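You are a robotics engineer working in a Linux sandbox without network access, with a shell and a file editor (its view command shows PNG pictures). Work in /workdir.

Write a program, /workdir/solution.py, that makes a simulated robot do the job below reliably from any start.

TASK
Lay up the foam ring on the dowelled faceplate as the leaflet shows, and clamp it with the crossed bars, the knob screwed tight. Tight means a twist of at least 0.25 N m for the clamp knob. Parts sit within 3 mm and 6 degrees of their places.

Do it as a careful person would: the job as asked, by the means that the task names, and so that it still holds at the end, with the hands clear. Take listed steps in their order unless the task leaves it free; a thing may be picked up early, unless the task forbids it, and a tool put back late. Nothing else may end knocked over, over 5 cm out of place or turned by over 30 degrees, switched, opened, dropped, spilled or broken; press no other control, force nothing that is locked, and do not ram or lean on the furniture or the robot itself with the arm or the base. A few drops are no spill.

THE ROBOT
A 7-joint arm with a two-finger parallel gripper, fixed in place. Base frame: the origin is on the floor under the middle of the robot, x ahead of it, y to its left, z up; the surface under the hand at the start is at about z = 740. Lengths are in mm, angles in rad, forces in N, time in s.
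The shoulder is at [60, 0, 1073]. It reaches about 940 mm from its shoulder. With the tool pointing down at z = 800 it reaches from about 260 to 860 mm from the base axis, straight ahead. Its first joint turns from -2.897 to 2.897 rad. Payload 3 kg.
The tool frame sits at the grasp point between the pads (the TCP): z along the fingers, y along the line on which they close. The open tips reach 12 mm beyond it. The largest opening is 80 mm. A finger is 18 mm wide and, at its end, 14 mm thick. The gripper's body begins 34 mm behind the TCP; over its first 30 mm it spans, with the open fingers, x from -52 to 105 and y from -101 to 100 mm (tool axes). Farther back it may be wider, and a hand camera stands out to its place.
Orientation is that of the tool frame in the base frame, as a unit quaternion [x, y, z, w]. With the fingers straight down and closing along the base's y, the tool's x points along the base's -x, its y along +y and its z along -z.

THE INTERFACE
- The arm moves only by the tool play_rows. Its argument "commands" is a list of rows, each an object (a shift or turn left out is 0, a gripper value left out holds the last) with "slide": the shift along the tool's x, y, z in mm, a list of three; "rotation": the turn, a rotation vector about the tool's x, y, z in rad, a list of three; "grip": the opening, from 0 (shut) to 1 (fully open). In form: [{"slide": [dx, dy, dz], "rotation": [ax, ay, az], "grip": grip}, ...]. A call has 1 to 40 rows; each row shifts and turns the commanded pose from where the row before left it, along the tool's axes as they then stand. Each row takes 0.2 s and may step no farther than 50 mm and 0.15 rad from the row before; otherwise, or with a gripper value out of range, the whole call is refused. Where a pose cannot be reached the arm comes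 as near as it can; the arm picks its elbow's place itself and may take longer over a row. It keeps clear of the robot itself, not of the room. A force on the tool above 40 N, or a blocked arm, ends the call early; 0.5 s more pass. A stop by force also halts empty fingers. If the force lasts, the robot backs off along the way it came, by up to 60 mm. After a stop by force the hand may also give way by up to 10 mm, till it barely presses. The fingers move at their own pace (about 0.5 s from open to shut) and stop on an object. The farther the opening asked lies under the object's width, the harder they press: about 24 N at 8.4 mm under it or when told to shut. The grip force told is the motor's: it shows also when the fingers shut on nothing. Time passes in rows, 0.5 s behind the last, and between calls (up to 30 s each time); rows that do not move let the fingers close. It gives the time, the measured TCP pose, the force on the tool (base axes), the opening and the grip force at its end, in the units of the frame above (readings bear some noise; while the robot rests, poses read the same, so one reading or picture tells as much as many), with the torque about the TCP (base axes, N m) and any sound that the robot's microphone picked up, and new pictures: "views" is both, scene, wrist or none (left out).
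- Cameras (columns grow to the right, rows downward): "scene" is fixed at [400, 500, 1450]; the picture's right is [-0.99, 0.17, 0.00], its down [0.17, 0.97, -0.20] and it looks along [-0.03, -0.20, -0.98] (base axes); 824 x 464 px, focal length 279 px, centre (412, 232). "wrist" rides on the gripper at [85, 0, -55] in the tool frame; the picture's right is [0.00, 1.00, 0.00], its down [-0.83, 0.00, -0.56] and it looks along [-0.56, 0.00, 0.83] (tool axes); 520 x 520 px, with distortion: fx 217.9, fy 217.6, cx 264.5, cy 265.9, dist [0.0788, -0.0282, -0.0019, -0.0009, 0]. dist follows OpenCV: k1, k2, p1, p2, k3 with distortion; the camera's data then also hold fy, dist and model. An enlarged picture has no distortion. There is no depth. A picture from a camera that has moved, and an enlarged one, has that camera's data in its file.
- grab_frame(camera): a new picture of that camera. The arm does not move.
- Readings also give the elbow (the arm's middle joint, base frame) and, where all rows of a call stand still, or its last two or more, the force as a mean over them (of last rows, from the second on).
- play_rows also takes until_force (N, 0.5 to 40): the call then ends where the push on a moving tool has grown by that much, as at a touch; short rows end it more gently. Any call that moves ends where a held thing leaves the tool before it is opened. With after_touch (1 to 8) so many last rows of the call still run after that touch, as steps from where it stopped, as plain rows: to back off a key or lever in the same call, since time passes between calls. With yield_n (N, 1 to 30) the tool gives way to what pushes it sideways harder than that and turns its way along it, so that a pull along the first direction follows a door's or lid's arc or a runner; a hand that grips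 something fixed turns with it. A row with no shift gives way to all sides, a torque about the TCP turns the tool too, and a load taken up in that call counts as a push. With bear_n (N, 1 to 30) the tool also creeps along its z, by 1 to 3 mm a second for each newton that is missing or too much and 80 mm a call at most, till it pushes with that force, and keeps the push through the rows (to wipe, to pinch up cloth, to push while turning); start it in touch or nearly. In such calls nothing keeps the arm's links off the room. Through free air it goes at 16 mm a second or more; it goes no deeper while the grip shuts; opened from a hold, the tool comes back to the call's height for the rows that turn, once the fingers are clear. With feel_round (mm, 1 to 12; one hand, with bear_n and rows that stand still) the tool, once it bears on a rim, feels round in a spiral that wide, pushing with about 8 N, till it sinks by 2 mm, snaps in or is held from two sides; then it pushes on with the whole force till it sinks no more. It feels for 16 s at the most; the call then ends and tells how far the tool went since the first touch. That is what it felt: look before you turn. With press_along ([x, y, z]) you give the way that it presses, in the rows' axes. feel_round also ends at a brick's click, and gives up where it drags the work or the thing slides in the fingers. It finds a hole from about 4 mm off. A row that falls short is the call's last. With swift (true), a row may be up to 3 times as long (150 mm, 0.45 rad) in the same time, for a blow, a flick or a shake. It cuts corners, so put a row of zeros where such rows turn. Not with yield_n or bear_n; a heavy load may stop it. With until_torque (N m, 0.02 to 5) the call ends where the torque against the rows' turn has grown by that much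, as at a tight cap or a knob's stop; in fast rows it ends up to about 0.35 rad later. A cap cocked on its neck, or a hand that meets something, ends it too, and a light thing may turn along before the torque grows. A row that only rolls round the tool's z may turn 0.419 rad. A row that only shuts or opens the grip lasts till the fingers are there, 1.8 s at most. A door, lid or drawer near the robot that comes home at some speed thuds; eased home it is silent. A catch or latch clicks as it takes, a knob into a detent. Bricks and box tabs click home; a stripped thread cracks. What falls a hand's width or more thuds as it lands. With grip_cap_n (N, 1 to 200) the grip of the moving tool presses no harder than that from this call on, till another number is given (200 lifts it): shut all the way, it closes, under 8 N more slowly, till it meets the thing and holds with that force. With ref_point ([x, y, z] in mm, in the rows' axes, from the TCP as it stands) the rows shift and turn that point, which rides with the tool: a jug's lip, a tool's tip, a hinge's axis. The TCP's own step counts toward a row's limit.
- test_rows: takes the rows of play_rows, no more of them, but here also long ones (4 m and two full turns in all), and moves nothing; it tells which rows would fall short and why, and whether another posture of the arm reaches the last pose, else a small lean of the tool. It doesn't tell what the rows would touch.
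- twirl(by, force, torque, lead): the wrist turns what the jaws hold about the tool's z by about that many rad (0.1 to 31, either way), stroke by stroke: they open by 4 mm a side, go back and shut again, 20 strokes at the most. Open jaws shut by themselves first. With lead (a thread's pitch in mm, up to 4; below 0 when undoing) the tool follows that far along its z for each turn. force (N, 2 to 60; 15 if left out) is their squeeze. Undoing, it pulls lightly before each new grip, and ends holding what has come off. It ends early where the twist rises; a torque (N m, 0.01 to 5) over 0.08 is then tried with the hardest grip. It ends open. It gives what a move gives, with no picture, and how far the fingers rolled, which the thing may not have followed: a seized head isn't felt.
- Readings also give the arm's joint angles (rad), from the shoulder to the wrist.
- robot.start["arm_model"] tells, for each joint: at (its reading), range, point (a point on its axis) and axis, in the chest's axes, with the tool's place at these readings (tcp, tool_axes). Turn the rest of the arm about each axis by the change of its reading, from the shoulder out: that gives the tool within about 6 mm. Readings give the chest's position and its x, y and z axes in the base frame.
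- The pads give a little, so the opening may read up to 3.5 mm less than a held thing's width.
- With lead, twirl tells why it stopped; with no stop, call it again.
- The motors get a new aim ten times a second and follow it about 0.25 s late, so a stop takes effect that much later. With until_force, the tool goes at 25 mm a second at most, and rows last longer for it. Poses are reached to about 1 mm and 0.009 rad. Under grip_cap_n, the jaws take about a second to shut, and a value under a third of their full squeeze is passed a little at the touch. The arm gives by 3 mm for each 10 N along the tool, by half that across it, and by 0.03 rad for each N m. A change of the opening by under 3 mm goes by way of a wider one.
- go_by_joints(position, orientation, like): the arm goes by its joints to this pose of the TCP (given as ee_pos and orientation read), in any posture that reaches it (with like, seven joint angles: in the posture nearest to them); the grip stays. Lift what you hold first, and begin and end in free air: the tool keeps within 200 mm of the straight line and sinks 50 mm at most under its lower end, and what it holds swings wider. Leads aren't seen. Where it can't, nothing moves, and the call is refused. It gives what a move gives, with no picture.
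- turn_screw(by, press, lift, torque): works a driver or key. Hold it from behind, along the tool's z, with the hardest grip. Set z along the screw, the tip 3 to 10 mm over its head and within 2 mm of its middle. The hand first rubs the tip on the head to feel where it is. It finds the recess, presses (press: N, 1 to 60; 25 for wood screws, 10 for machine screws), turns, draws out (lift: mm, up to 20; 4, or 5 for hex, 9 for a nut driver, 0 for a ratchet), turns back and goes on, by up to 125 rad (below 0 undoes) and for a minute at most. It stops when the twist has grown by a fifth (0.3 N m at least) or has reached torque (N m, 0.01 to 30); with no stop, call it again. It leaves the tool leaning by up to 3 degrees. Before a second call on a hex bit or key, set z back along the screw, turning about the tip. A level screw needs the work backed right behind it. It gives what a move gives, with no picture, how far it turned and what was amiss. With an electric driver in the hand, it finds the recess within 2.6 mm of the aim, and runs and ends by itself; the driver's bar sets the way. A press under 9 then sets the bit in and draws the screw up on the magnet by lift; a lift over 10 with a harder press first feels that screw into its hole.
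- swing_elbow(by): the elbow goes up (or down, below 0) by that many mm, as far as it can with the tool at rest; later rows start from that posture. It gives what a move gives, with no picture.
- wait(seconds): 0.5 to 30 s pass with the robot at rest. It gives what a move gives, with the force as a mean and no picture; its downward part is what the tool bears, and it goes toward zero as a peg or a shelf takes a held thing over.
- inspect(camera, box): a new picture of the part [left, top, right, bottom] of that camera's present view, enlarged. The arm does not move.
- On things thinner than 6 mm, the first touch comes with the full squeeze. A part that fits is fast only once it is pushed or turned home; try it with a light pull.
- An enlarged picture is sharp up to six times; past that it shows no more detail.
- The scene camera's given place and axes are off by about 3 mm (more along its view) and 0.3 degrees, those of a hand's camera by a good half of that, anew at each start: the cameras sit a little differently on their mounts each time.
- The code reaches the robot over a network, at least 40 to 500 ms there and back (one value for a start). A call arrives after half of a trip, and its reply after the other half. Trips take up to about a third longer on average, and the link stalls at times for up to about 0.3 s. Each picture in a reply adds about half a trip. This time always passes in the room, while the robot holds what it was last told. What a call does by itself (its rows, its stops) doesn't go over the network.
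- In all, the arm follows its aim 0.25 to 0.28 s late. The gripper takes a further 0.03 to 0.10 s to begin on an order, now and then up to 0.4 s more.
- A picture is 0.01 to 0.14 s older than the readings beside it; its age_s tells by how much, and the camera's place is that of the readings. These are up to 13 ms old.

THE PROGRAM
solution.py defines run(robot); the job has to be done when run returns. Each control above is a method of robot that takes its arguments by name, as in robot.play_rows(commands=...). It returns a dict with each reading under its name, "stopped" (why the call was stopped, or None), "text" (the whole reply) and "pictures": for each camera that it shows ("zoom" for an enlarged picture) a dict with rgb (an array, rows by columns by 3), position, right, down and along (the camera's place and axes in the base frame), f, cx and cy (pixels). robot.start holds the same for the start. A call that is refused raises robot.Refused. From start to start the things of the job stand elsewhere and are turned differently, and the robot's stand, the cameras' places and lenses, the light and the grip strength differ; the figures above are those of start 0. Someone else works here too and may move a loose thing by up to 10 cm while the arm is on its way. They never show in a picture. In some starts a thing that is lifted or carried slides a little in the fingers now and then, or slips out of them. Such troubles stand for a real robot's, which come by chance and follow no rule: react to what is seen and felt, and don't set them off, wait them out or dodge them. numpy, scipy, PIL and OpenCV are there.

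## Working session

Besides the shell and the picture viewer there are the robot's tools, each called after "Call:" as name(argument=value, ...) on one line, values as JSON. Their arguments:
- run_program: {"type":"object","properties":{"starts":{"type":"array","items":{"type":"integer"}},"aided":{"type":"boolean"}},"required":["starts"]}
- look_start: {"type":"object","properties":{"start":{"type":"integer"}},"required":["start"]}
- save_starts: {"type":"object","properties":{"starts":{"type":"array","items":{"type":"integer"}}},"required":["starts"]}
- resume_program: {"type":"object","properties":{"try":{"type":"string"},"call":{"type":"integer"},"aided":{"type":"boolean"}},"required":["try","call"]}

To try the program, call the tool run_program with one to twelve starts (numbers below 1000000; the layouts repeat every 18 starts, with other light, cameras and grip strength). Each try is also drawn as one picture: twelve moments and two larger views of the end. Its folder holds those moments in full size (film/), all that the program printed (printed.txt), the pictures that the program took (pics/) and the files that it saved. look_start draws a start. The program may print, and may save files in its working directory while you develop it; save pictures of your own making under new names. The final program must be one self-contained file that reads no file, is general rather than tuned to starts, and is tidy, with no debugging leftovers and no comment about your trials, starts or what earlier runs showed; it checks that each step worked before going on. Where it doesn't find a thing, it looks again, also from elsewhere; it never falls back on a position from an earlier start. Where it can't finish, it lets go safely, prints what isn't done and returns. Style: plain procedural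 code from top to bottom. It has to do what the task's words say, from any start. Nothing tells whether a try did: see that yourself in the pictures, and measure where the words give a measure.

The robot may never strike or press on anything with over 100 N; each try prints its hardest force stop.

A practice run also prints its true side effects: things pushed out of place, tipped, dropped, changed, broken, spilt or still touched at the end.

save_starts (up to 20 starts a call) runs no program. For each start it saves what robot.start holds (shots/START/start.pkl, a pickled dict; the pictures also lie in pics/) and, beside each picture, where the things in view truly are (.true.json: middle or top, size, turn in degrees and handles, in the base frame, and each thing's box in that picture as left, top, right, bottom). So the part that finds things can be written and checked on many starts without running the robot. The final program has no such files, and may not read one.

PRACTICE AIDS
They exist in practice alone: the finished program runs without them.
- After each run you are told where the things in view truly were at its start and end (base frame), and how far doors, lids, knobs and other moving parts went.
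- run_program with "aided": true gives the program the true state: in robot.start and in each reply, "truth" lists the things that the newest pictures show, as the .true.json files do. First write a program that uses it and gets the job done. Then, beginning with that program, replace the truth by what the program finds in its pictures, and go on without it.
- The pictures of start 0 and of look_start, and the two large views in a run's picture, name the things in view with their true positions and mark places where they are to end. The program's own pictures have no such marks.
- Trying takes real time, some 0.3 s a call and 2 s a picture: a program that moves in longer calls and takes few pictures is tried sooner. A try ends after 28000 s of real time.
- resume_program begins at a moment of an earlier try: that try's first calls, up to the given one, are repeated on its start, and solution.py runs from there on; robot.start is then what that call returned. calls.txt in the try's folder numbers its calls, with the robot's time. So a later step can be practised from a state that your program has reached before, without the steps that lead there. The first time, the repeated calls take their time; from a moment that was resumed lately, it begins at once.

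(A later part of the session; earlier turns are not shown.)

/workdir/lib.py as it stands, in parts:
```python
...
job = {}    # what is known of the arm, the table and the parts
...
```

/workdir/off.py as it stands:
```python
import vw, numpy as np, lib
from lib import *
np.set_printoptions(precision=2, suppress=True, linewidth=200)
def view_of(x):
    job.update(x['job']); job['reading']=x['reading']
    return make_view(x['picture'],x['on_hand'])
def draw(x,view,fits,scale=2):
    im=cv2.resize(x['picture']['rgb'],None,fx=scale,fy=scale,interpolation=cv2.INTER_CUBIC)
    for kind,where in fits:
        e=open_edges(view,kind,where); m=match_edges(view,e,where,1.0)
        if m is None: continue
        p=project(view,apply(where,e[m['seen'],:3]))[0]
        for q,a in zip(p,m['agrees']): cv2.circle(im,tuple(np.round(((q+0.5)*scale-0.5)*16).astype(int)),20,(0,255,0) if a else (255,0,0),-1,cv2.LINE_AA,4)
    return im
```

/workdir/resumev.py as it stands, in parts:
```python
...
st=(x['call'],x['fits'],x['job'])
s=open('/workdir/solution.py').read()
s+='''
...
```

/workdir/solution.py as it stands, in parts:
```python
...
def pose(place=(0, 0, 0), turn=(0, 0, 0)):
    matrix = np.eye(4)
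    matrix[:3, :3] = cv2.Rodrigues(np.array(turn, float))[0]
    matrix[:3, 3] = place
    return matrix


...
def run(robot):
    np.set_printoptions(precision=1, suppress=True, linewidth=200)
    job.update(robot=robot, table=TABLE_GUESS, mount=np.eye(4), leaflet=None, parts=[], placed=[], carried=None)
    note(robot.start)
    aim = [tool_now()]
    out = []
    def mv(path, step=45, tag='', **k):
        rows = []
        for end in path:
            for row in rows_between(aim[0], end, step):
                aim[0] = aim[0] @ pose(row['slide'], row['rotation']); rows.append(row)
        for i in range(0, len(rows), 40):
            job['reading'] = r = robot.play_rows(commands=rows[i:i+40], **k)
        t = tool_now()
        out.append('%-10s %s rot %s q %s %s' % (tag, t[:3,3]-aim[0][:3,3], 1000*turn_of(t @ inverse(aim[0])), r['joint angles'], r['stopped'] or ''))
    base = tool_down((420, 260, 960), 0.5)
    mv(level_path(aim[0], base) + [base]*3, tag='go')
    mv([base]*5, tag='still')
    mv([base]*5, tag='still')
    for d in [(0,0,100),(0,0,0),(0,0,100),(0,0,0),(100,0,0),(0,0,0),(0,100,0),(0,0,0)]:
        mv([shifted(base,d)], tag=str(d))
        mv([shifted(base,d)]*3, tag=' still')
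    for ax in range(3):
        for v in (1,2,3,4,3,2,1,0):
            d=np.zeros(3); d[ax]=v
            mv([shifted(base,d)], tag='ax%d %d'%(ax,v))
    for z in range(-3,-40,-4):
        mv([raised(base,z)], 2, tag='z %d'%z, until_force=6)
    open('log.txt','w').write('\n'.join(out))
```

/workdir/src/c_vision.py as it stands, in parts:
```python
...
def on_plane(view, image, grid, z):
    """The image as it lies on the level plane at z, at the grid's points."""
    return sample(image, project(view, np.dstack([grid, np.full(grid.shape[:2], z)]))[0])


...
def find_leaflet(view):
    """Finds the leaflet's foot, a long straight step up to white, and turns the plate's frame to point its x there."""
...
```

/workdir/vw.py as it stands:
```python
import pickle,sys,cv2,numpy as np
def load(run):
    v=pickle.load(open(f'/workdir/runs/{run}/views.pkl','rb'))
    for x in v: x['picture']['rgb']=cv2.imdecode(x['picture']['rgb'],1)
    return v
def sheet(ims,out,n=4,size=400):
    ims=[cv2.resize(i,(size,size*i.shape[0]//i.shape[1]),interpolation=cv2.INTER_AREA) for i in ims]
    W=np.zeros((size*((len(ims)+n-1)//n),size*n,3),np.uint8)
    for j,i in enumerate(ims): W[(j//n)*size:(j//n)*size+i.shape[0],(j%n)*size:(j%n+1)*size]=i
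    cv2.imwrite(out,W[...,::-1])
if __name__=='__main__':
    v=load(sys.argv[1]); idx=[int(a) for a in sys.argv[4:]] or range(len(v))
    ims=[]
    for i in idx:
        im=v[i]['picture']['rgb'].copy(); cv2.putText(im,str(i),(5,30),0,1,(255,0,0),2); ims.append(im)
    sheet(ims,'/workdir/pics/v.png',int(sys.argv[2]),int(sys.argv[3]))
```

```bash
cd /workdir; grep -m3 "commanded pose now" runs/021_start7/log.txt | cut -c100-; grep -m3 "left the tool" runs/021_start[25]/log.txt | cut -c100-;  echo; grep -v WAIT runs/021_start7/log.txt | tail -62 | cut -c1-190
```

```text
d in row 9: the force on the tool changed by as much as was asked; the commanded pose now lies on the row's line, as far along as the tool got
 stopped in row 3: the force on the tool changed by as much as was asked; the commanded pose now lies on the row's line, as far along as the tool got
d in row 10: the force on the tool changed by as much as was asked; the commanded pose now lies on the row's line, as far along as the tool got
9] F [0.1, 0.7, 0.5] | stopped in row 4: the held thing left the tool; the commanded pose is now the measured one
2.56] F [0.9, -0.2, -0.7] | stopped in row 21: the held thing left the tool; the commanded pose is now the measured one

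 712 1506.1   fit follow_plate rim met 0.00 [ 0. -0.  0.] [0. 0. 0.] at [459.86 260.41 761.47]
 712 1506.1   fit follow_plate rim met 0.00 [0. 0. 0.] [0. 0. 0.] at [459.86 280.41 761.47]
 712 1506.1   fit follow_plate rim met 0.00 [0. 0. 0.] [0. 0. 0.] at [459.86 300.41 761.47]
 712 1506.1   fit follow_plate rim met 0.00 [-0. -0.  0.] [0. 0. 0.] at [459.86 320.41 761.47]
 712 1506.1   fit follow_plate rim met 0.00 [0. 0. 0.] [0. 0. 0.] at [459.86 340.41 761.47]
 712 1506.1   fit follow_plate rim met 0.00 [0. 0. 0.] [0. 0. 0.] at [459.86 360.41 761.47]
 712 1506.1   fit follow_plate rim met 0.00 [ 0. -0.  0.] [0. 0. 0.] at [459.86 380.41 761.47]
 712 1506.1   fit follow_plate rim met 0.00 [0. 0. 0.] [0. 0. 0.] at [479.86 140.41 761.47]
 712 1506.1   fit follow_plate rim met 0.00 [-0.  0.  0.] [0. 0. 0.] at [479.86 160.41 761.47]
 712 1506.1   fit follow_plate rim met 0.00 [-0.  0.  0.] [0. 0. 0.] at [479.86 180.41 761.47]
 712 1506.1   fit follow_plate rim met 0.00 [-0.  0.  0.] [0. 0. 0.] at [479.86 200.41 761.47]
 712 1506.1   fit follow_plate rim met 0.00 [-0.  0.  0.] [0. 0. 0.] at [479.86 220.41 761.47]
 712 1506.1   fit follow_plate rim met 0.00 [-0.  0.  0.] [0. 0. 0.] at [479.86 240.41 761.47]
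 712 1506.1   fit follow_plate rim met 0.00 [0. 0. 0.] [0. 0. 0.] at [479.86 260.41 761.47]
 712 1506.1   fit follow_plate rim met 0.00 [-0.  0.  0.] [0. 0. 0.] at [479.86 280.41 761.47]
 712 1506.1   fit follow_plate rim met 0.00 [0. 0. 0.] [0. 0. 0.] at [479.86 300.41 761.47]
 712 1506.1   fit follow_plate rim met 0.00 [-0.  0.  0.] [0. 0. 0.] at [479.86 320.41 761.47]
 712 1506.1   fit follow_plate rim met 0.00 [0. 0. 0.] [0. 0. 0.] at [479.86 340.41 761.47]
 712 1506.1   fit follow_plate rim met 0.00 [-0.  0.  0.] [0. 0. 0.] at [479.86 360.41 761.47]
 712 1506.1   fit follow_plate rim met 0.00 [-0.  0.  0.] [0. 0. 0.] at [479.86 380.41 761.47]
 712 1506.1   fit follow_plate rim met 0.00 [0. 0. 0.] [0. 0. 0.] at [499.86 140.41 761.47]
 712 1506.1   fit follow_plate rim met 0.00 [-0.  0.  0.] [0. 0. 0.] at [499.86 160.41 761.47]
 712 1506.1   fit follow_plate rim met 0.00 [ 0. -0.  0.] [0. 0. 0.] at [499.86 180.41 761.47]
 712 1506.1   fit follow_plate rim met 0.00 [0. 0. 0.] [0. 0. 0.] at [499.86 200.41 761.47]
 712 1506.1   fit follow_plate rim met 0.00 [0. 0. 0.] [0. 0. 0.] at [499.86 220.41 761.47]
 712 1506.1   fit follow_plate rim met 0.00 [ 0. -0.  0.] [0. 0. 0.] at [499.86 240.41 761.47]
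 712 1506.1   fit follow_plate rim met 0.00 [ 0. -0.  0.] [0. 0. 0.] at [499.86 260.41 761.47]
 712 1506.1   fit follow_plate rim met 0.00 [-0.  0.  0.] [0. 0. 0.] at [499.86 280.41 761.47]
 712 1506.1   fit follow_plate rim met 0.00 [0. 0. 0.] [0. 0. 0.] at [499.86 300.41 761.47]
 712 1506.1   fit follow_plate rim met 0.00 [-0. -0.  0.] [0. 0. 0.] at [499.86 320.41 761.47]
 712 1506.1   fit follow_plate rim met 0.00 [0. 0. 0.] [0. 0. 0.] at [499.86 340.41 761.47]
 712 1506.1   fit follow_plate rim met 0.00 [-0.  0.  0.] [0. 0. 0.] at [499.86 360.41 761.47]
 712 1506.1   fit follow_plate rim met 0.00 [ 0. -0.  0.] [0. 0. 0.] at [499.86 380.41 761.47]
 712 1506.1   fit follow_plate rim met 0.00 [0. 0. 0.] [0. 0. 0.] at [519.86 140.41 761.47]
 712 1506.1   fit follow_plate rim met 0.00 [0. 0. 0.] [0. 0. 0.] at [519.86 160.41 761.47]
 712 1506.1   fit follow_plate rim met 0.00 [-0. -0.  0.] [0. 0. 0.] at [519.86 180.41 761.47]
 712 1506.1   fit follow_plate rim met 0.00 [0. 0. 0.] [0. 0. 0.] at [519.86 200.41 761.47]
 712 1506.1   fit follow_plate rim met 0.00 [0. 0. 0.] [0. 0. 0.] at [519.86 220.41 761.47]
 712 1506.1   fit follow_plate rim met 0.00 [ 0. -0.  0.] [0. 0. 0.] at [519.86 240.41 761.47]
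 712 1506.1   fit follow_plate rim met 0.00 [0. 0. 0.] [0. 0. 0.] at [519.86 260.41 761.47]
 712 1506.1   fit follow_plate rim met 0.00 [0. 0. 0.] [0. 0. 0.] at [519.86 280.41 761.47]
 712 1506.1   fit follow_plate rim met 0.00 [0. 0. 0.] [0. 0. 0.] at [519.86 300.41 761.47]
 712 1506.1   fit follow_plate rim met 0.00 [0. 0. 0.] [0. 0. 0.] at [519.86 320.41 761.47]
 712 1506.1   fit follow_plate rim met 0.00 [0. 0. 0.] [0. 0. 0.] at [519.86 340.41 761.47]
 712 1506.1   fit follow_plate rim met 0.00 [-0.  0.  0.] [0. 0. 0.] at [519.86 360.41 761.47]
 712 1506.1   fit follow_plate rim met 0.00 [0. 0. 0.] [0. 0. 0.] at [519.86 380.41 761.47]
 712 1506.1   fit follow_plate rim met 0.00 [0. 0. 0.] [0. 0. 0.] at [539.86 140.41 761.47]
 712 1506.1   fit follow_plate rim met 0.00 [0. 0. 0.] [0. 0. 0.] at [539.86 160.41 761.47]
 712 1506.1   fit follow_plate rim met 0.00 [0. 0. 0.] [0. 0. 0.] at [539.86 180.41 761.47]
 712 1506.1   fit follow_plate rim met 0.00 [0. 0. 0.] [0. 0. 0.] at [539.86 200.41 761.47]
 712 1506.1   fit follow_plate rim met 0.00 [0. 0. 0.] [0. 0. 0.] at [539.86 220.41 761.47]
 712 1506.1   fit follow_plate rim met 0.00 [0. 0. 0.] [0. 0. 0.] at [539.86 240.41 761.47]
 712 1506.1   fit follow_plate rim met 0.00 [-0.  0.  0.] [0. 0. 0.] at [539.86 260.41 761.47]
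 712 1506.1   fit follow_plate rim met 0.00 [0. 0. 0.] [0. 0. 0.] at [539.86 280.41 761.47]
 712 1506.1   fit follow_plate rim met 0.00 [0. 0. 0.] [0. 0. 0.] at [539.86 300.41 761.47]
 712 1506.1   fit follow_plate rim met 0.00 [0. 0. 0.] [0. 0. 0.] at [539.86 320.41 761.47]
 712 1506.1   fit follow_plate rim met 0.00 [0. 0. 0.] [0. 0. 0.] at [539.86 340.41 761.47]
 712 1506.1   fit follow_plate rim met 0.00 [0. 0. 0.] [0. 0. 0.] at [539.86 360.41 761.47]
 712 1506.1   fit follow_plate rim met 0.00 [0. 0. 0.] [0. 0. 0.] at [539.86 380.41 761.47]
 714 1516.0 follow SHORT z 978.1 err [-4.29  1.02 -1.2 ] rot [-2.13  4.75  0.41] F [-0.2, -0.1, -0.2] | chest axes: [[1.0, 0.0, 0.0], [0.0, 1.0, 0.0], [0.0, 0.0, 1.0]]
 715 1516.0 VIEW 124 measure_plate
 715 1516.0 do_step plain False ==========
```

```bash
cd /workdir; grep -v WAIT runs/021_start6/log.txt | tail -90 | grep -v update_parts | grep -v VIEW | cut -c1-190 | tail -30;  grep -E "missing" runs/021_start6/log.txt | head -8; grep -E "missing" runs/021_start5/log.txt | head -14
```

```text
 432  922.7 steer True z 877.2 err [0.52 0.06 0.84] rot [3.32 0.97 1.89] F [-0.2, 0.2, -1.0] pt [0.52 0.1  0.81]
 433  923.6 steer True z 875.3 err [ 0.52  0.16 -0.26] rot [3.32 0.97 1.89] F [0.3, 0.1, -0.5] pt [ 0.52  0.2  -0.29]
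 434  924.4 steer True z 875.2 err [-0.58 -0.14  0.24] rot [3.32 0.97 1.89] F [-0.2, 0.3, -1.1] pt [-0.58 -0.1   0.21]
 435  925.2 steer True z 876.1 err [0.32 0.06 0.54] rot [3.04 2.96 1.88] F [0.3, -0.2, -0.5] pt [0.33 0.1  0.47]
 437  929.9 lower_onto_pins True entry 873.4 z 852.2 err [ 0.02  0.46 18.84] rot [ 2.18 -5.26 -2.31] F [2.2, 0.4, 0.6]
 438  931.2 set_grip 46.5 -> 47.0
 441  933.7   fit plate_in_place plate met 0.81 [ 0.29 -0.11  0.  ] [0.   0.   0.02] at [ 445.64 -148.28  761.13]
 441  933.7   fit seen_on_seat pink met 0.91 [-0.46  0.11  1.11] [-0.17 -0.68 -0.32] at [445.45 -72.97 837.25]
 441  933.7 do_step pink True ==========
 470 1025.7   fit look_closely pink met 0.99 [ 0.22 -0.01  0.  ] [ 0.    0.   -0.11] at [  93.16 -301.54  765.13]
 471 1027.6 steer True z 782.7 err [ 0.48  0.69 -1.43] rot [ 0.96 -1.76  0.69] F [-0.6, 0.0, -0.4] pt [ 0.48  0.69 -1.43]
 472 1029.6 steer True z 762.3 err [-0.02  0.09  0.17] rot [1.76 0.96 0.69] F [-0.2, 0.6, 0.0] pt [-0.02  0.09  0.17]
 473 1031.2 set_grip 0.0 -> 39.3
 473 1031.2 pick pink True lean 0.00 turn 2.52 r 314
 476 1036.0   fit fit_held pink met 0.91 [ 0.76 -0.37 -0.25] [-0.24 -0.42 -0.25] at [ 369.95 -148.83  893.58]
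 476 1036.0   fit plate_in_place plate met 0.94 [ 0.08 -0.25  0.  ] [0.   0.   0.03] at [ 445.4  -148.23  761.13]
 477 1037.6 steer True z 881.0 err [-0.74 -0.25 -1.42] rot [6.2  0.32 2.08] F [0.6, 0.0, -0.7] pt [-0.78 -0.27 -1.28]
 478 1038.4 steer True z 878.2 err [ 0.66  0.35 -0.22] rot [ 5.01 -1.28  2.08] F [0.4, -0.6, -0.7] pt [ 0.61  0.34 -0.11]
 479 1039.2 steer True z 875.7 err [-0.54  0.05 -0.72] rot [ 5.01 -1.28  2.08] F [-0.3, -0.2, -0.9] pt [-0.59  0.04 -0.61]
 480 1040.0 steer True z 875.6 err [ 0.46  0.55 -0.02] rot [ 5.01 -1.28  2.08] F [0.0, -0.4, -0.5] pt [0.41 0.54 0.09]
 481 1040.9 steer True z 875.5 err [0.46 0.45 0.48] rot [ 5.01 -1.28  2.08] F [-0.3, 1.2, -0.5] pt [0.41 0.44 0.59]
 482 1041.7 steer True z 875.5 err [-0.24 -0.65 -0.12] rot [ 5.01 -1.28  2.08] F [0.0, 0.6, -0.9] pt [-0.29 -0.66 -0.01]
 483 1042.5 steer True z 874.2 err [-0.74  0.35 -0.82] rot [ 5.01 -1.28  2.08] F [-0.9, 0.3, -0.8] pt [-0.79  0.34 -0.71]
 484 1043.3 steer True z 875.9 err [ 0.76 -0.45  0.28] rot [ 5.01 -1.28  2.08] F [-0.1, 0.7, 0.0] pt [ 0.71 -0.46  0.39]
 486 1048.0 lower_onto_pins True entry 873.4 z 851.6 err [-0.14 -0.65 18.18] rot [ 7.81 -0.88 -0.72] F [0.5, 4.4, -0.4]
 487 1049.5 set_grip 46.5 -> 45.8
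 490 1051.8   fit plate_in_place plate met 0.86 [ 0.09 -0.03  0.  ] [0.   0.   0.04] at [ 445.56 -148.08  761.13]
 490 1051.8   fit seen_on_seat pink met 0.93 [-0.1  -0.22  0.19] [ 0.46 -1.3  -0.19] at [ 370.13 -147.74  836.32]
 490 1051.8 do_step pink True ==========
 517 1137.8 do_step pink False ==========
  17   32.0 update_parts missing ['green', 'pink', 'plain', 'blue'] n 11
  19   39.2 update_parts missing ['green', 'pink', 'blue'] n 13
  21   48.6 update_parts missing ['pink'] n 16
  23   56.9 update_parts missing ['pink'] n 16
  26   64.9 update_parts missing ['pink'] n 16
  28   72.0 update_parts missing ['pink'] n 16
  31   82.1 update_parts missing ['pink'] n 16
  33   90.8 update_parts missing ['pink'] n 16
  17   39.8 update_parts missing ['cream', 'pink', 'plain', 'blue'] n 12
  19   48.0 update_parts missing ['pink', 'blue'] n 15
  21   58.2 update_parts missing ['pink'] n 16
  23   67.3 update_parts missing ['pink', 'knob'] n 15
  25   73.8 update_parts missing ['pink', 'knob'] n 15
  27   81.9 update_parts missing ['pink'] n 16
  29   90.2 update_parts missing ['pink'] n 16
  31   99.5 update_parts missing ['pink'] n 16
  33  108.2 update_parts missing ['pink'] n 16
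  35  115.1 update_parts missing ['pink'] n 16
  37  123.2 update_parts missing ['pink'] n 16
  39  132.3 update_parts missing ['pink'] n 16
  41  142.1 update_parts missing ['pink'] n 16
  64  197.3 update_parts missing ['prop', 'pink'] n 15
```

```bash
cd /workdir; grep -v -E "WAIT|follow_plate rim" runs/021_start7/log.txt | tail -32 | cut -c1-190; python3 vw.py 021_start6 3 520 8 9 10 11 12 13
```

```text
 680 1435.1 follow SHORT z 997.0 err [ 2.64 -1.92 -3.47] rot [-5.4  -1.39 -7.83] F [-0.2, 0.9, -0.1] | chest axes: [[1.0, 0.0, 0.0], [0.0, 1.0, 0.0], [0.0, 0.0, 1.0]]
 681 1435.1 VIEW 118 look_over
 681 1435.1 update_parts missing [] n 4
 683 1438.5 VIEW 119 look_over
 683 1438.5 update_parts missing [] n 4
 685 1448.1 follow SHORT z 803.5 err [-0.79  2.38  3.03] rot [ 4.44 -2.26  5.88] F [0.3, 0.3, 0.5] | chest axes: [[1.0, 0.0, 0.0], [0.0, 1.0, 0.0], [0.0, 0.0, 1.0]]
 685 1448.1 pick plain False lean 0.40 turn 2.06 r 815
 688 1453.3 VIEW 120 look_closely
 688 1453.3   fit look_closely plain met 1.00 [-0.38  0.15  0.  ] [0.   0.   0.04] at [355.84 789.21 760.47]
 689 1456.9 steer True z 782.1 err [0.42 2.43 2.07] rot [ 0.89 -2.   -1.64] F [0.2, 0.4, 0.5] pt [0.42 2.43 2.07]
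 690 1459.6 follow SHORT z 774.8 err [1.46 1.58 6.5 ] rot [ 0.89 -2.   -1.64] F [-0.2, 0.2, 0.9] | stopped in row 9: the force on the tool changed by as much as was asked; the commanded pose
 690 1459.6 steer False z 774.8 err [1.22 0.53 4.77] rot [ 0.89 -2.   -1.64] F [-0.2, 0.2, 0.9] pt [1.22 0.53 4.77]
 695 1471.1 VIEW 121 look_over
 695 1471.1 update_parts missing [] n 4
 695 1471.1 slide plain [-26.79 -64.67   0.  ] lean 0.40
 697 1478.4 VIEW 122 look_closely
 697 1478.4   fit look_closely plain met 1.00 [-0.44 -0.06  0.  ] [ 0.    0.   -0.01] at [344.33 769.48 760.47]
 698 1480.9 steer True z 780.2 err [ 1.55  0.9  -0.27] rot [-0.9   0.95 -5.27] F [0.5, -1.1, 1.7] pt [ 1.55  0.9  -0.27]
 699 1483.3 steer True z 756.3 err [-0.25 -1.3  -2.17] rot [-1.01  0.82 -3.04] F [0.1, -0.1, 0.1] pt [-0.25 -1.3  -2.17]
 700 1485.2 set_grip 0.0 -> 33.1
 700 1485.2 pick plain True lean 0.12 turn 2.13 r 797
 702 1489.3 follow SHORT z 927.7 err [ 5.22  0.44 -1.27] rot [-3.13  2.68 -5.38] F [-0.8, 0.1, -0.5] | chest axes: [[1.0, 0.0, 0.0], [0.0, 1.0, 0.0], [0.0, 0.0, 1.0]]
 705 1496.1 follow SHORT z 765.6 err [-5.3  0.4  0.5] rot [3.48 0.44 8.16] F [0.1, 0.5, -0.2] | chest axes: [[1.0, 0.0, 0.0], [0.0, 1.0, 0.0], [0.0, 0.0, 1.0]]
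 705 1496.1 steer False z 765.6 err [-4.1  2.1  1.2] rot [3.48 0.44 8.16] F [0.1, 0.5, -0.2] pt [-4.1  2.1  1.2]
 706 1497.3 set_grip 42.0 -> 42.3
 709 1502.3 follow SHORT z 832.9 err [ 1.6 -4.   2.3] rot [-0. -0. -0.] F [0.1, -0.1, -0.3] | chest axes: [[1.0, 0.0, 0.0], [0.0, 1.0, 0.0], [0.0, 0.0, 1.0]]
 709 1502.3 put_back PUT BACK
 711 1506.1 follow SHORT z 923.3 err [ 2.    3.6  -0.67] rot [-0. -0. -0.] F [0.2, -0.8, 0.7] | chest axes: [[1.0, 0.0, 0.0], [0.0, 1.0, 0.0], [0.0, 0.0, 1.0]]
 712 1506.1 VIEW 123 look_over
 714 1516.0 follow SHORT z 978.1 err [-4.29  1.02 -1.2 ] rot [-2.13  4.75  0.41] F [-0.2, -0.1, -0.2] | chest axes: [[1.0, 0.0, 0.0], [0.0, 1.0, 0.0], [0.0, 0.0, 1.0]]
 715 1516.0 VIEW 124 measure_plate
 715 1516.0 do_step plain False ==========
```

View /workdir/pics/v.png

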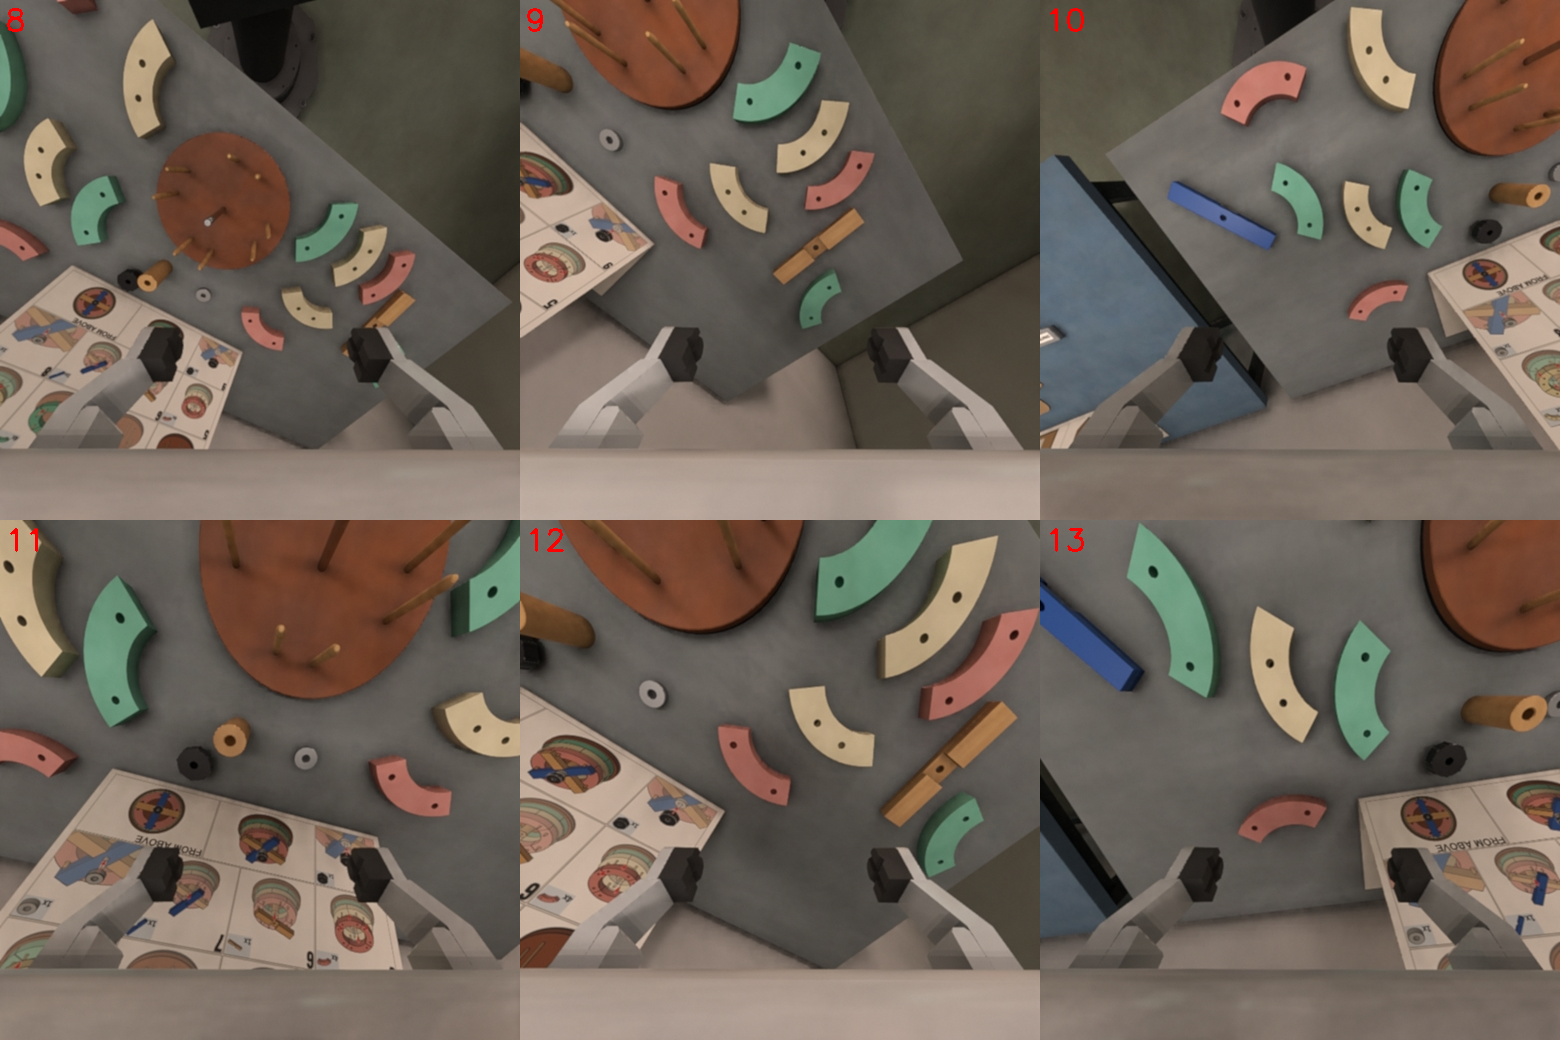

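```bash
cd /workdir; cat > t2.py <<'EOF'
from off import *
import glob,os
rows=[]
for d in sorted(glob.glob('runs/0[12]*_start*')):
    r=os.path.basename(d)
    if not os.path.exists(d+'/views.pkl') or r[:3] not in('012','013','021'): continue
    V=vw.load(r)
    L=[x for x in V if x['by']=='look_over']
    if len(L)<2: continue
    x=L[0]; v=view_of(x); job['leaflet']=None
    find_leaflet(v)
    if job['leaflet'] is None: print(r,'none'); continue
    own = np.stack(np.meshgrid(np.arange(-30.0, 30, 1), np.arange(-400.0, 401, 1)), -1)
    grid = own @ job['leaflet'][:2,:2].T + job['leaflet'][:2,3]
    im=on_plane(v,x['picture']['rgb'],grid,job['table']).transpose(1,0,2).copy()
    for s in range(0,801,100): im[:8,s]=(255,0,0)
    cv2.putText(im,r,(5,30),0,0.5,(255,255,0),1)
    rows.append(im)
cv2.imwrite('pics/v.png',np.vstack(rows)[...,::-1])
EOF
python3 t2.py
```

```text
(no output)
```

View /workdir/pics/v.png

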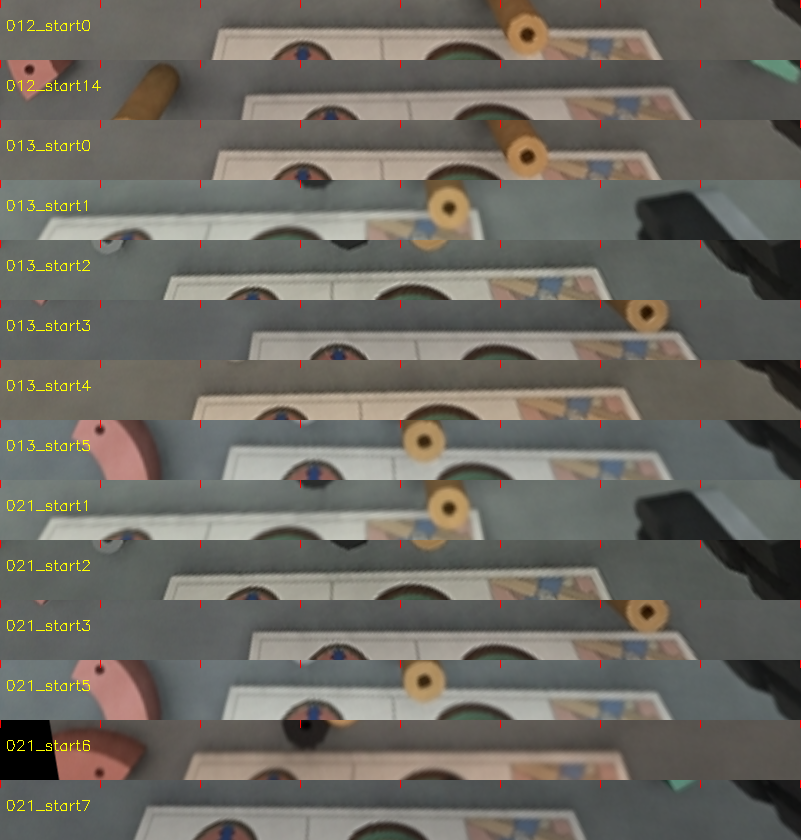

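```bash
cd /workdir; python3 - <<'EOF'
s=open('solution.py').read()
s=s[:s.index("    mv([base]*5, tag='still')")]
s+='''    for i in range(6):
        b=base @ pose(turn=(0,0,0.5*(i%2)))
        mv([b]*4, tag='yaw')
    for i in range(6):
        b=base @ pose((0,0,-50*(i%2)),(0,0.2*(i%2),0))
        mv([b]*4, tag='pitch')
    for i in range(6):
        b=base @ pose(turn=(0,0.003*(i%2),0))
        mv([b], tag='tiny')
    for i in range(6):
        b=base @ pose((0,0,-20*(i%2)), turn=(0,0.003*(i%2),0))
        mv([b], 2, tag='tiny+z', until_force=6)
    for i in range(6):
        b=base @ pose((0,0,-20*(i%2)), turn=(0,0.003,0))
        mv([b], 2, tag='z', until_force=6)
    for i in range(4):
        job['reading'] = robot.play_rows(commands=[{'grip': 0.5+0.3*(i%2)}])
        mv([b], tag='grip')
    open('log.txt','w').write('\\n'.join(o[:o.index(' q ')] for o in out))
'''
open('solution.py','w').write(s)
EOF
```

```text
(no output)
```

Call:
run_program(starts=[7,1], aided=true)

```text
start 7: the program ran to its end; ended at 76 s after 39 calls; force stops 0; side effects: none; picture: runs/023_start7/film.png
truly, at the start (base frame, mm): green foam segment middle [326.0, 443.0, 752.0], turned 3.0 degrees; green foam segment middle [592.0, 545.0, 752.0], turned -16.0 degrees; green foam segment middle [363.0, -106.0, 752.0], turned 174.0 degrees; green foam segment middle [536.0, 78.0, 752.0], turned 173.0 degrees; cream foam segment middle [343.0, 530.0, 752.0], turned -1.0 degrees; cream foam segment middle [533.0, 694.0, 752.0], turned -10.0 degrees; cream foam segment middle [329.0, 77.0, 752.0], turned 180.0 degrees; cream foam segment middle [553.0, -12.0, 752.0], turned -177.0 degrees; pink foam segment middle [335.0, 643.0, 752.0], turned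 -30.0 degrees; pink foam segment middle [519.0, 440.0, 752.0], turned -7.0 degrees; pink foam segment middle [310.0, -9.0, 752.0], turned 2.0 degrees; pink foam segment middle [560.0, -134.0, 752.0], turned -160.0 degrees; centre prop middle [578.0, 233.0, 777.0], turned 5.0 degrees; plain clamp bar middle [360.0, 793.0, 750.0], turned -174.0 degrees; blue clamp bar middle [400.0, -248.0, 750.0], turned -10.0 degrees; thick washer middle [575.0, 299.0, 745.0], turned 86.0 degrees
truly, at the end (base frame, mm): green foam segment middle [326.0, 443.0, 752.0], turned 3.0 degrees; green foam segment middle [592.0, 545.0, 752.0], turned -16.0 degrees; green foam segment middle [363.0, -106.0, 752.0], turned 174.0 degrees; green foam segment middle [536.0, 78.0, 752.0], turned 173.0 degrees; cream foam segment middle [343.0, 530.0, 752.0], turned -1.0 degrees; cream foam segment middle [533.0, 694.0, 752.0], turned -10.0 degrees; cream foam segment middle [329.0, 77.0, 752.0], turned 180.0 degrees; cream foam segment middle [553.0, -12.0, 752.0], turned -177.0 degrees; pink foam segment middle [335.0, 643.0, 752.0], turned -30.0 degrees; pink foam segment middle [519.0, 440.0, 752.0], turned -7.0 degrees; pink foam segment middle [310.0, -9.0, 752.0], turned 2.0 degrees; pink foam segment middle [560.0, -134.0, 752.0], turned -160.0 degrees; centre prop middle [578.0, 233.0, 777.0], turned 5.0 degrees; plain clamp bar middle [360.0, 793.0, 750.0], turned -174.0 degrees; blue clamp bar middle [400.0, -248.0, 750.0], turned -10.0 degrees; thick washer middle [575.0, 299.0, 745.0], turned 86.0 degrees

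start 1: the program ran to its end; ended at 67 s after 39 calls; force stops 0; side effects: none; picture: runs/023_start1/film.png
truly, at the start (base frame, mm): green foam segment middle [172.0, 521.0, 752.0], turned 57.0 degrees; green foam segment middle [265.0, 745.0, 752.0], turned 41.0 degrees; green foam segment middle [573.0, 154.0, 752.0], turned -138.0 degrees; green foam segment middle [581.0, 401.0, 752.0], turned -136.0 degrees; cream foam segment middle [120.0, 608.0, 752.0], turned 44.0 degrees; cream foam segment middle [148.0, 790.0, 752.0], turned -112.0 degrees; cream foam segment middle [445.0, 279.0, 752.0], turned -144.0 degrees; cream foam segment middle [684.0, 342.0, 752.0], turned 74.0 degrees; pink foam segment middle [27.0, 639.0, 752.0], turned 50.0 degrees; pink foam segment middle [323.0, 658.0, 752.0], turned 48.0 degrees; pink foam segment middle [495.0, 198.0, 752.0], turned -135.0 degrees; pink foam segment middle [797.0, 113.0, 752.0], turned 43.0 degrees; centre prop middle [494.0, 632.0, 777.0], turned 64.0 degrees; plain clamp bar middle [-75.0, 762.0, 750.0], turned -71.0 degrees; blue clamp bar middle [682.0, 152.0, 750.0], turned 45.0 degrees; thick washer middle [449.0, 581.0, 745.0], turned -96.0 degrees
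truly, at the end (base frame, mm): green foam segment middle [172.0, 521.0, 752.0], turned 57.0 degrees; green foam segment middle [265.0, 745.0, 752.0], turned 41.0 degrees; green foam segment middle [573.0, 154.0, 752.0], turned -138.0 degrees; green foam segment middle [581.0, 401.0, 752.0], turned -136.0 degrees; cream foam segment middle [120.0, 608.0, 752.0], turned 44.0 degrees; cream foam segment middle [148.0, 790.0, 752.0], turned -112.0 degrees; cream foam segment middle [445.0, 279.0, 752.0], turned -144.0 degrees; cream foam segment middle [684.0, 342.0, 752.0], turned 74.0 degrees; pink foam segment middle [27.0, 639.0, 752.0], turned 50.0 degrees; pink foam segment middle [323.0, 658.0, 752.0], turned 48.0 degrees; pink foam segment middle [495.0, 198.0, 752.0], turned -135.0 degrees; pink foam segment middle [797.0, 113.0, 752.0], turned 43.0 degrees; centre prop middle [494.0, 632.0, 777.0], turned 64.0 degrees; plain clamp bar middle [-75.0, 762.0, 750.0], turned -71.0 degrees; blue clamp bar middle [682.0, 152.0, 750.0], turned 45.0 degrees; thick washer middle [449.0, 581.0, 745.0], turned -96.0 degrees
```

```bash
cd /workdir; paste <(awk '{printf "%-60s\n",$0}' runs/023_start7/log.txt) runs/023_start1/log.txt
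```

```text
go         [1.4 0.2 2.1] rot [-2.4  1.4 -0.8]               	go         [-0.3  0.9  0.8] rot [-3.9 -1.  -2.8]
yaw        [1.5 0.2 2.1] rot [-2.4  1.4 -0.8]               	yaw        [-0.3  0.9  0.7] rot [-3.9 -1.  -2.8]
yaw        [0.5 0.5 0.7] rot [-2.  2.  0.]                  	yaw        [0.5 0.4 0. ] rot [-4.  2.  4.]
yaw        [0.  0.6 0.9] rot [-2.4  1.4 -2.8]               	yaw        [0.3 0.6 0. ] rot [-3.9 -1.  -2.8]
yaw        [0.2 1.  0.1] rot [-2.  0. -2.]                  	yaw        [0.1 0.8 0. ] rot [-4.  2. -2.]
yaw        [ 0.1 -0.2  0.2] rot [-1.9 -0.5  3. ]            	yaw        [0.2 0.4 0. ] rot [-4.4  0.9  1.1]
yaw        [ 0.6 -0.4  0. ] rot [-2.  0. -2.]               	yaw        [0.2 0.5 0.1] rot [-4.  2.  2.]
pitch      [ 0.1 -0.2  0.1] rot [-2.4  1.4  3. ]            	pitch      [0.1 0.6 0.1] rot [-2.4  1.4  1.1]
pitch      [ 1.4 -1.3 -2.1] rot [1.4 0.9 1.5]               	pitch      [0.4 1.1 0.3] rot [ 1.9 -1.   1.5]
pitch      [ 0.4  0.9 -0.5] rot [-1.9 -0.5  1.1]            	pitch      [0.4 0.6 0.2] rot [ 0.5 -1.9  1.1]
pitch      [-1.6  0.   0.4] rot [1.4 0.9 1.5]               	pitch      [-0.5 -0.1 -0.2] rot [-4.2 -0.5  4. ]
pitch      [-0.5 -1.   0.4] rot [-1.5  5.8 -0.8]            	pitch      [ 0.1 -0.2  1.2] rot [1.4 2.4 3. ]
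pitch      [-2.4  1.3 -2.5] rot [ 2.2 -3.  -0.3]            	pitch      [-0.5 -0.2  0.7] rot [3.3 1.4 1.3]
tiny       [-2.4  0.1 -1.7] rot [-2.4  1.4 -0.8]            	tiny       [-0.6 -0.4  0.5] rot [1.4 2.4 3. ]
tiny       [-2.6  0.5 -1.5] rot [-0.5 -3.1 -0.8]            	tiny       [-0.6 -0.3  0.3] rot [ 5.3 -1.6  3. ]
tiny       [-1.2  0.2 -1.5] rot [-1.9 -0.5 -0.8]            	tiny       [-0.6 -0.3  0.2] rot [3.9 1.  3. ]
tiny       [-1.3  0.2 -1.5] rot [-0.5 -3.1 -0.8]            	tiny       [-0.6 -0.3  0.2] rot [ 5.3 -1.6  3. ]
tiny       [-0.4 -0.2 -0.5] rot [-1.9 -0.5 -2.8]            	tiny       [0.2 0.6 0.4] rot [3.9 1.  3. ]
tiny       [-0.4 -0.2 -1.4] rot [-0.5 -3.1 -0.8]            	tiny       [0.2 0.5 0.5] rot [ 5.3 -1.6  3. ]
tiny+z     [-0.4 -0.2 -0.2] rot [-1.9 -0.5 -0.8]            	tiny+z     [0.2 0.5 0.4] rot [3.9 1.  3. ]
tiny+z     [ 0.6 -0.4 -0.5] rot [-0.5 -3.1 -2.8]            	tiny+z     [ 0.3  0.  -0.2] rot [ 5.3 -1.6  3. ]
tiny+z     [-0.1  0.4 -0.7] rot [-1.9 -0.5 -0.8]            	tiny+z     [ 0.6  0.2 -0.3] rot [3.9 1.  3. ]
tiny+z     [ 0.5  0.7 -0.4] rot [-0.5 -3.1 -2.8]            	tiny+z     [0.  0.3 0.1] rot [ 5.3 -1.6  3. ]
tiny+z     [ 0.  -0.2 -0.2] rot [-2.4  1.4 -0.8]            	tiny+z     [0.5 0.5 0.1] rot [3.9 1.  3. ]
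tiny+z     [-0.5  0.3 -0.3] rot [-1.  -1.2 -2.8]            	tiny+z     [0.3 0.  0.4] rot [ 5.3 -1.6  3. ]
z          [ 0.4  0.4 -1.2] rot [-1.  -1.2 -0.8]            	z          [ 0.5  0.1 -0.8] rot [ 5.3 -1.6  3. ]
z          [ 0.4  0.2 -0.8] rot [-0.5 -3.1 -2.8]            	z          [-0.2  0.2 -0.1] rot [ 5.3 -1.6  3. ]
z          [-0.1 -0.4  0.4] rot [-1.  -1.2 -0.8]            	z          [ 0.3  0.5 -0.3] rot [ 5.3 -1.6  3. ]
z          [ 0.1  0.6 -0.7] rot [-0.5 -3.1 -0.8]            	z          [ 0.1 -0.1 -0.4] rot [ 5.3 -1.6  3. ]
z          [ 0.3 -0.3  0.8] rot [-1.  -1.2 -0.8]            	z          [0.1 0.4 0.4] rot [ 5.3 -1.6  3. ]
z          [ 0.2  0.1 -1.2] rot [-0.5 -3.1 -2.8]            	z          [0.6 0.9 0.5] rot [ 5.3 -1.6  3. ]
grip       [ 0.3  0.1 -1.3] rot [-0.5 -3.1 -2.8]            	grip       [0.5 0.9 0.4] rot [ 5.3 -1.6  3. ]
grip       [ 0.3  0.1 -1.3] rot [-0.5 -3.1 -2.8]            	grip       [0.5 0.9 0.4] rot [ 5.3 -1.6  3. ]
grip       [ 0.3  0.1 -1.3] rot [-0.5 -3.1 -2.8]            	grip       [0.5 0.9 0.4] rot [ 5.3 -1.6  3. ]
grip       [ 0.3  0.1 -1.3] rot [-0.5 -3.1 -2.8]            	grip       [0.5 0.9 0.4] rot [ 5.3 -1.6  3. ]
```

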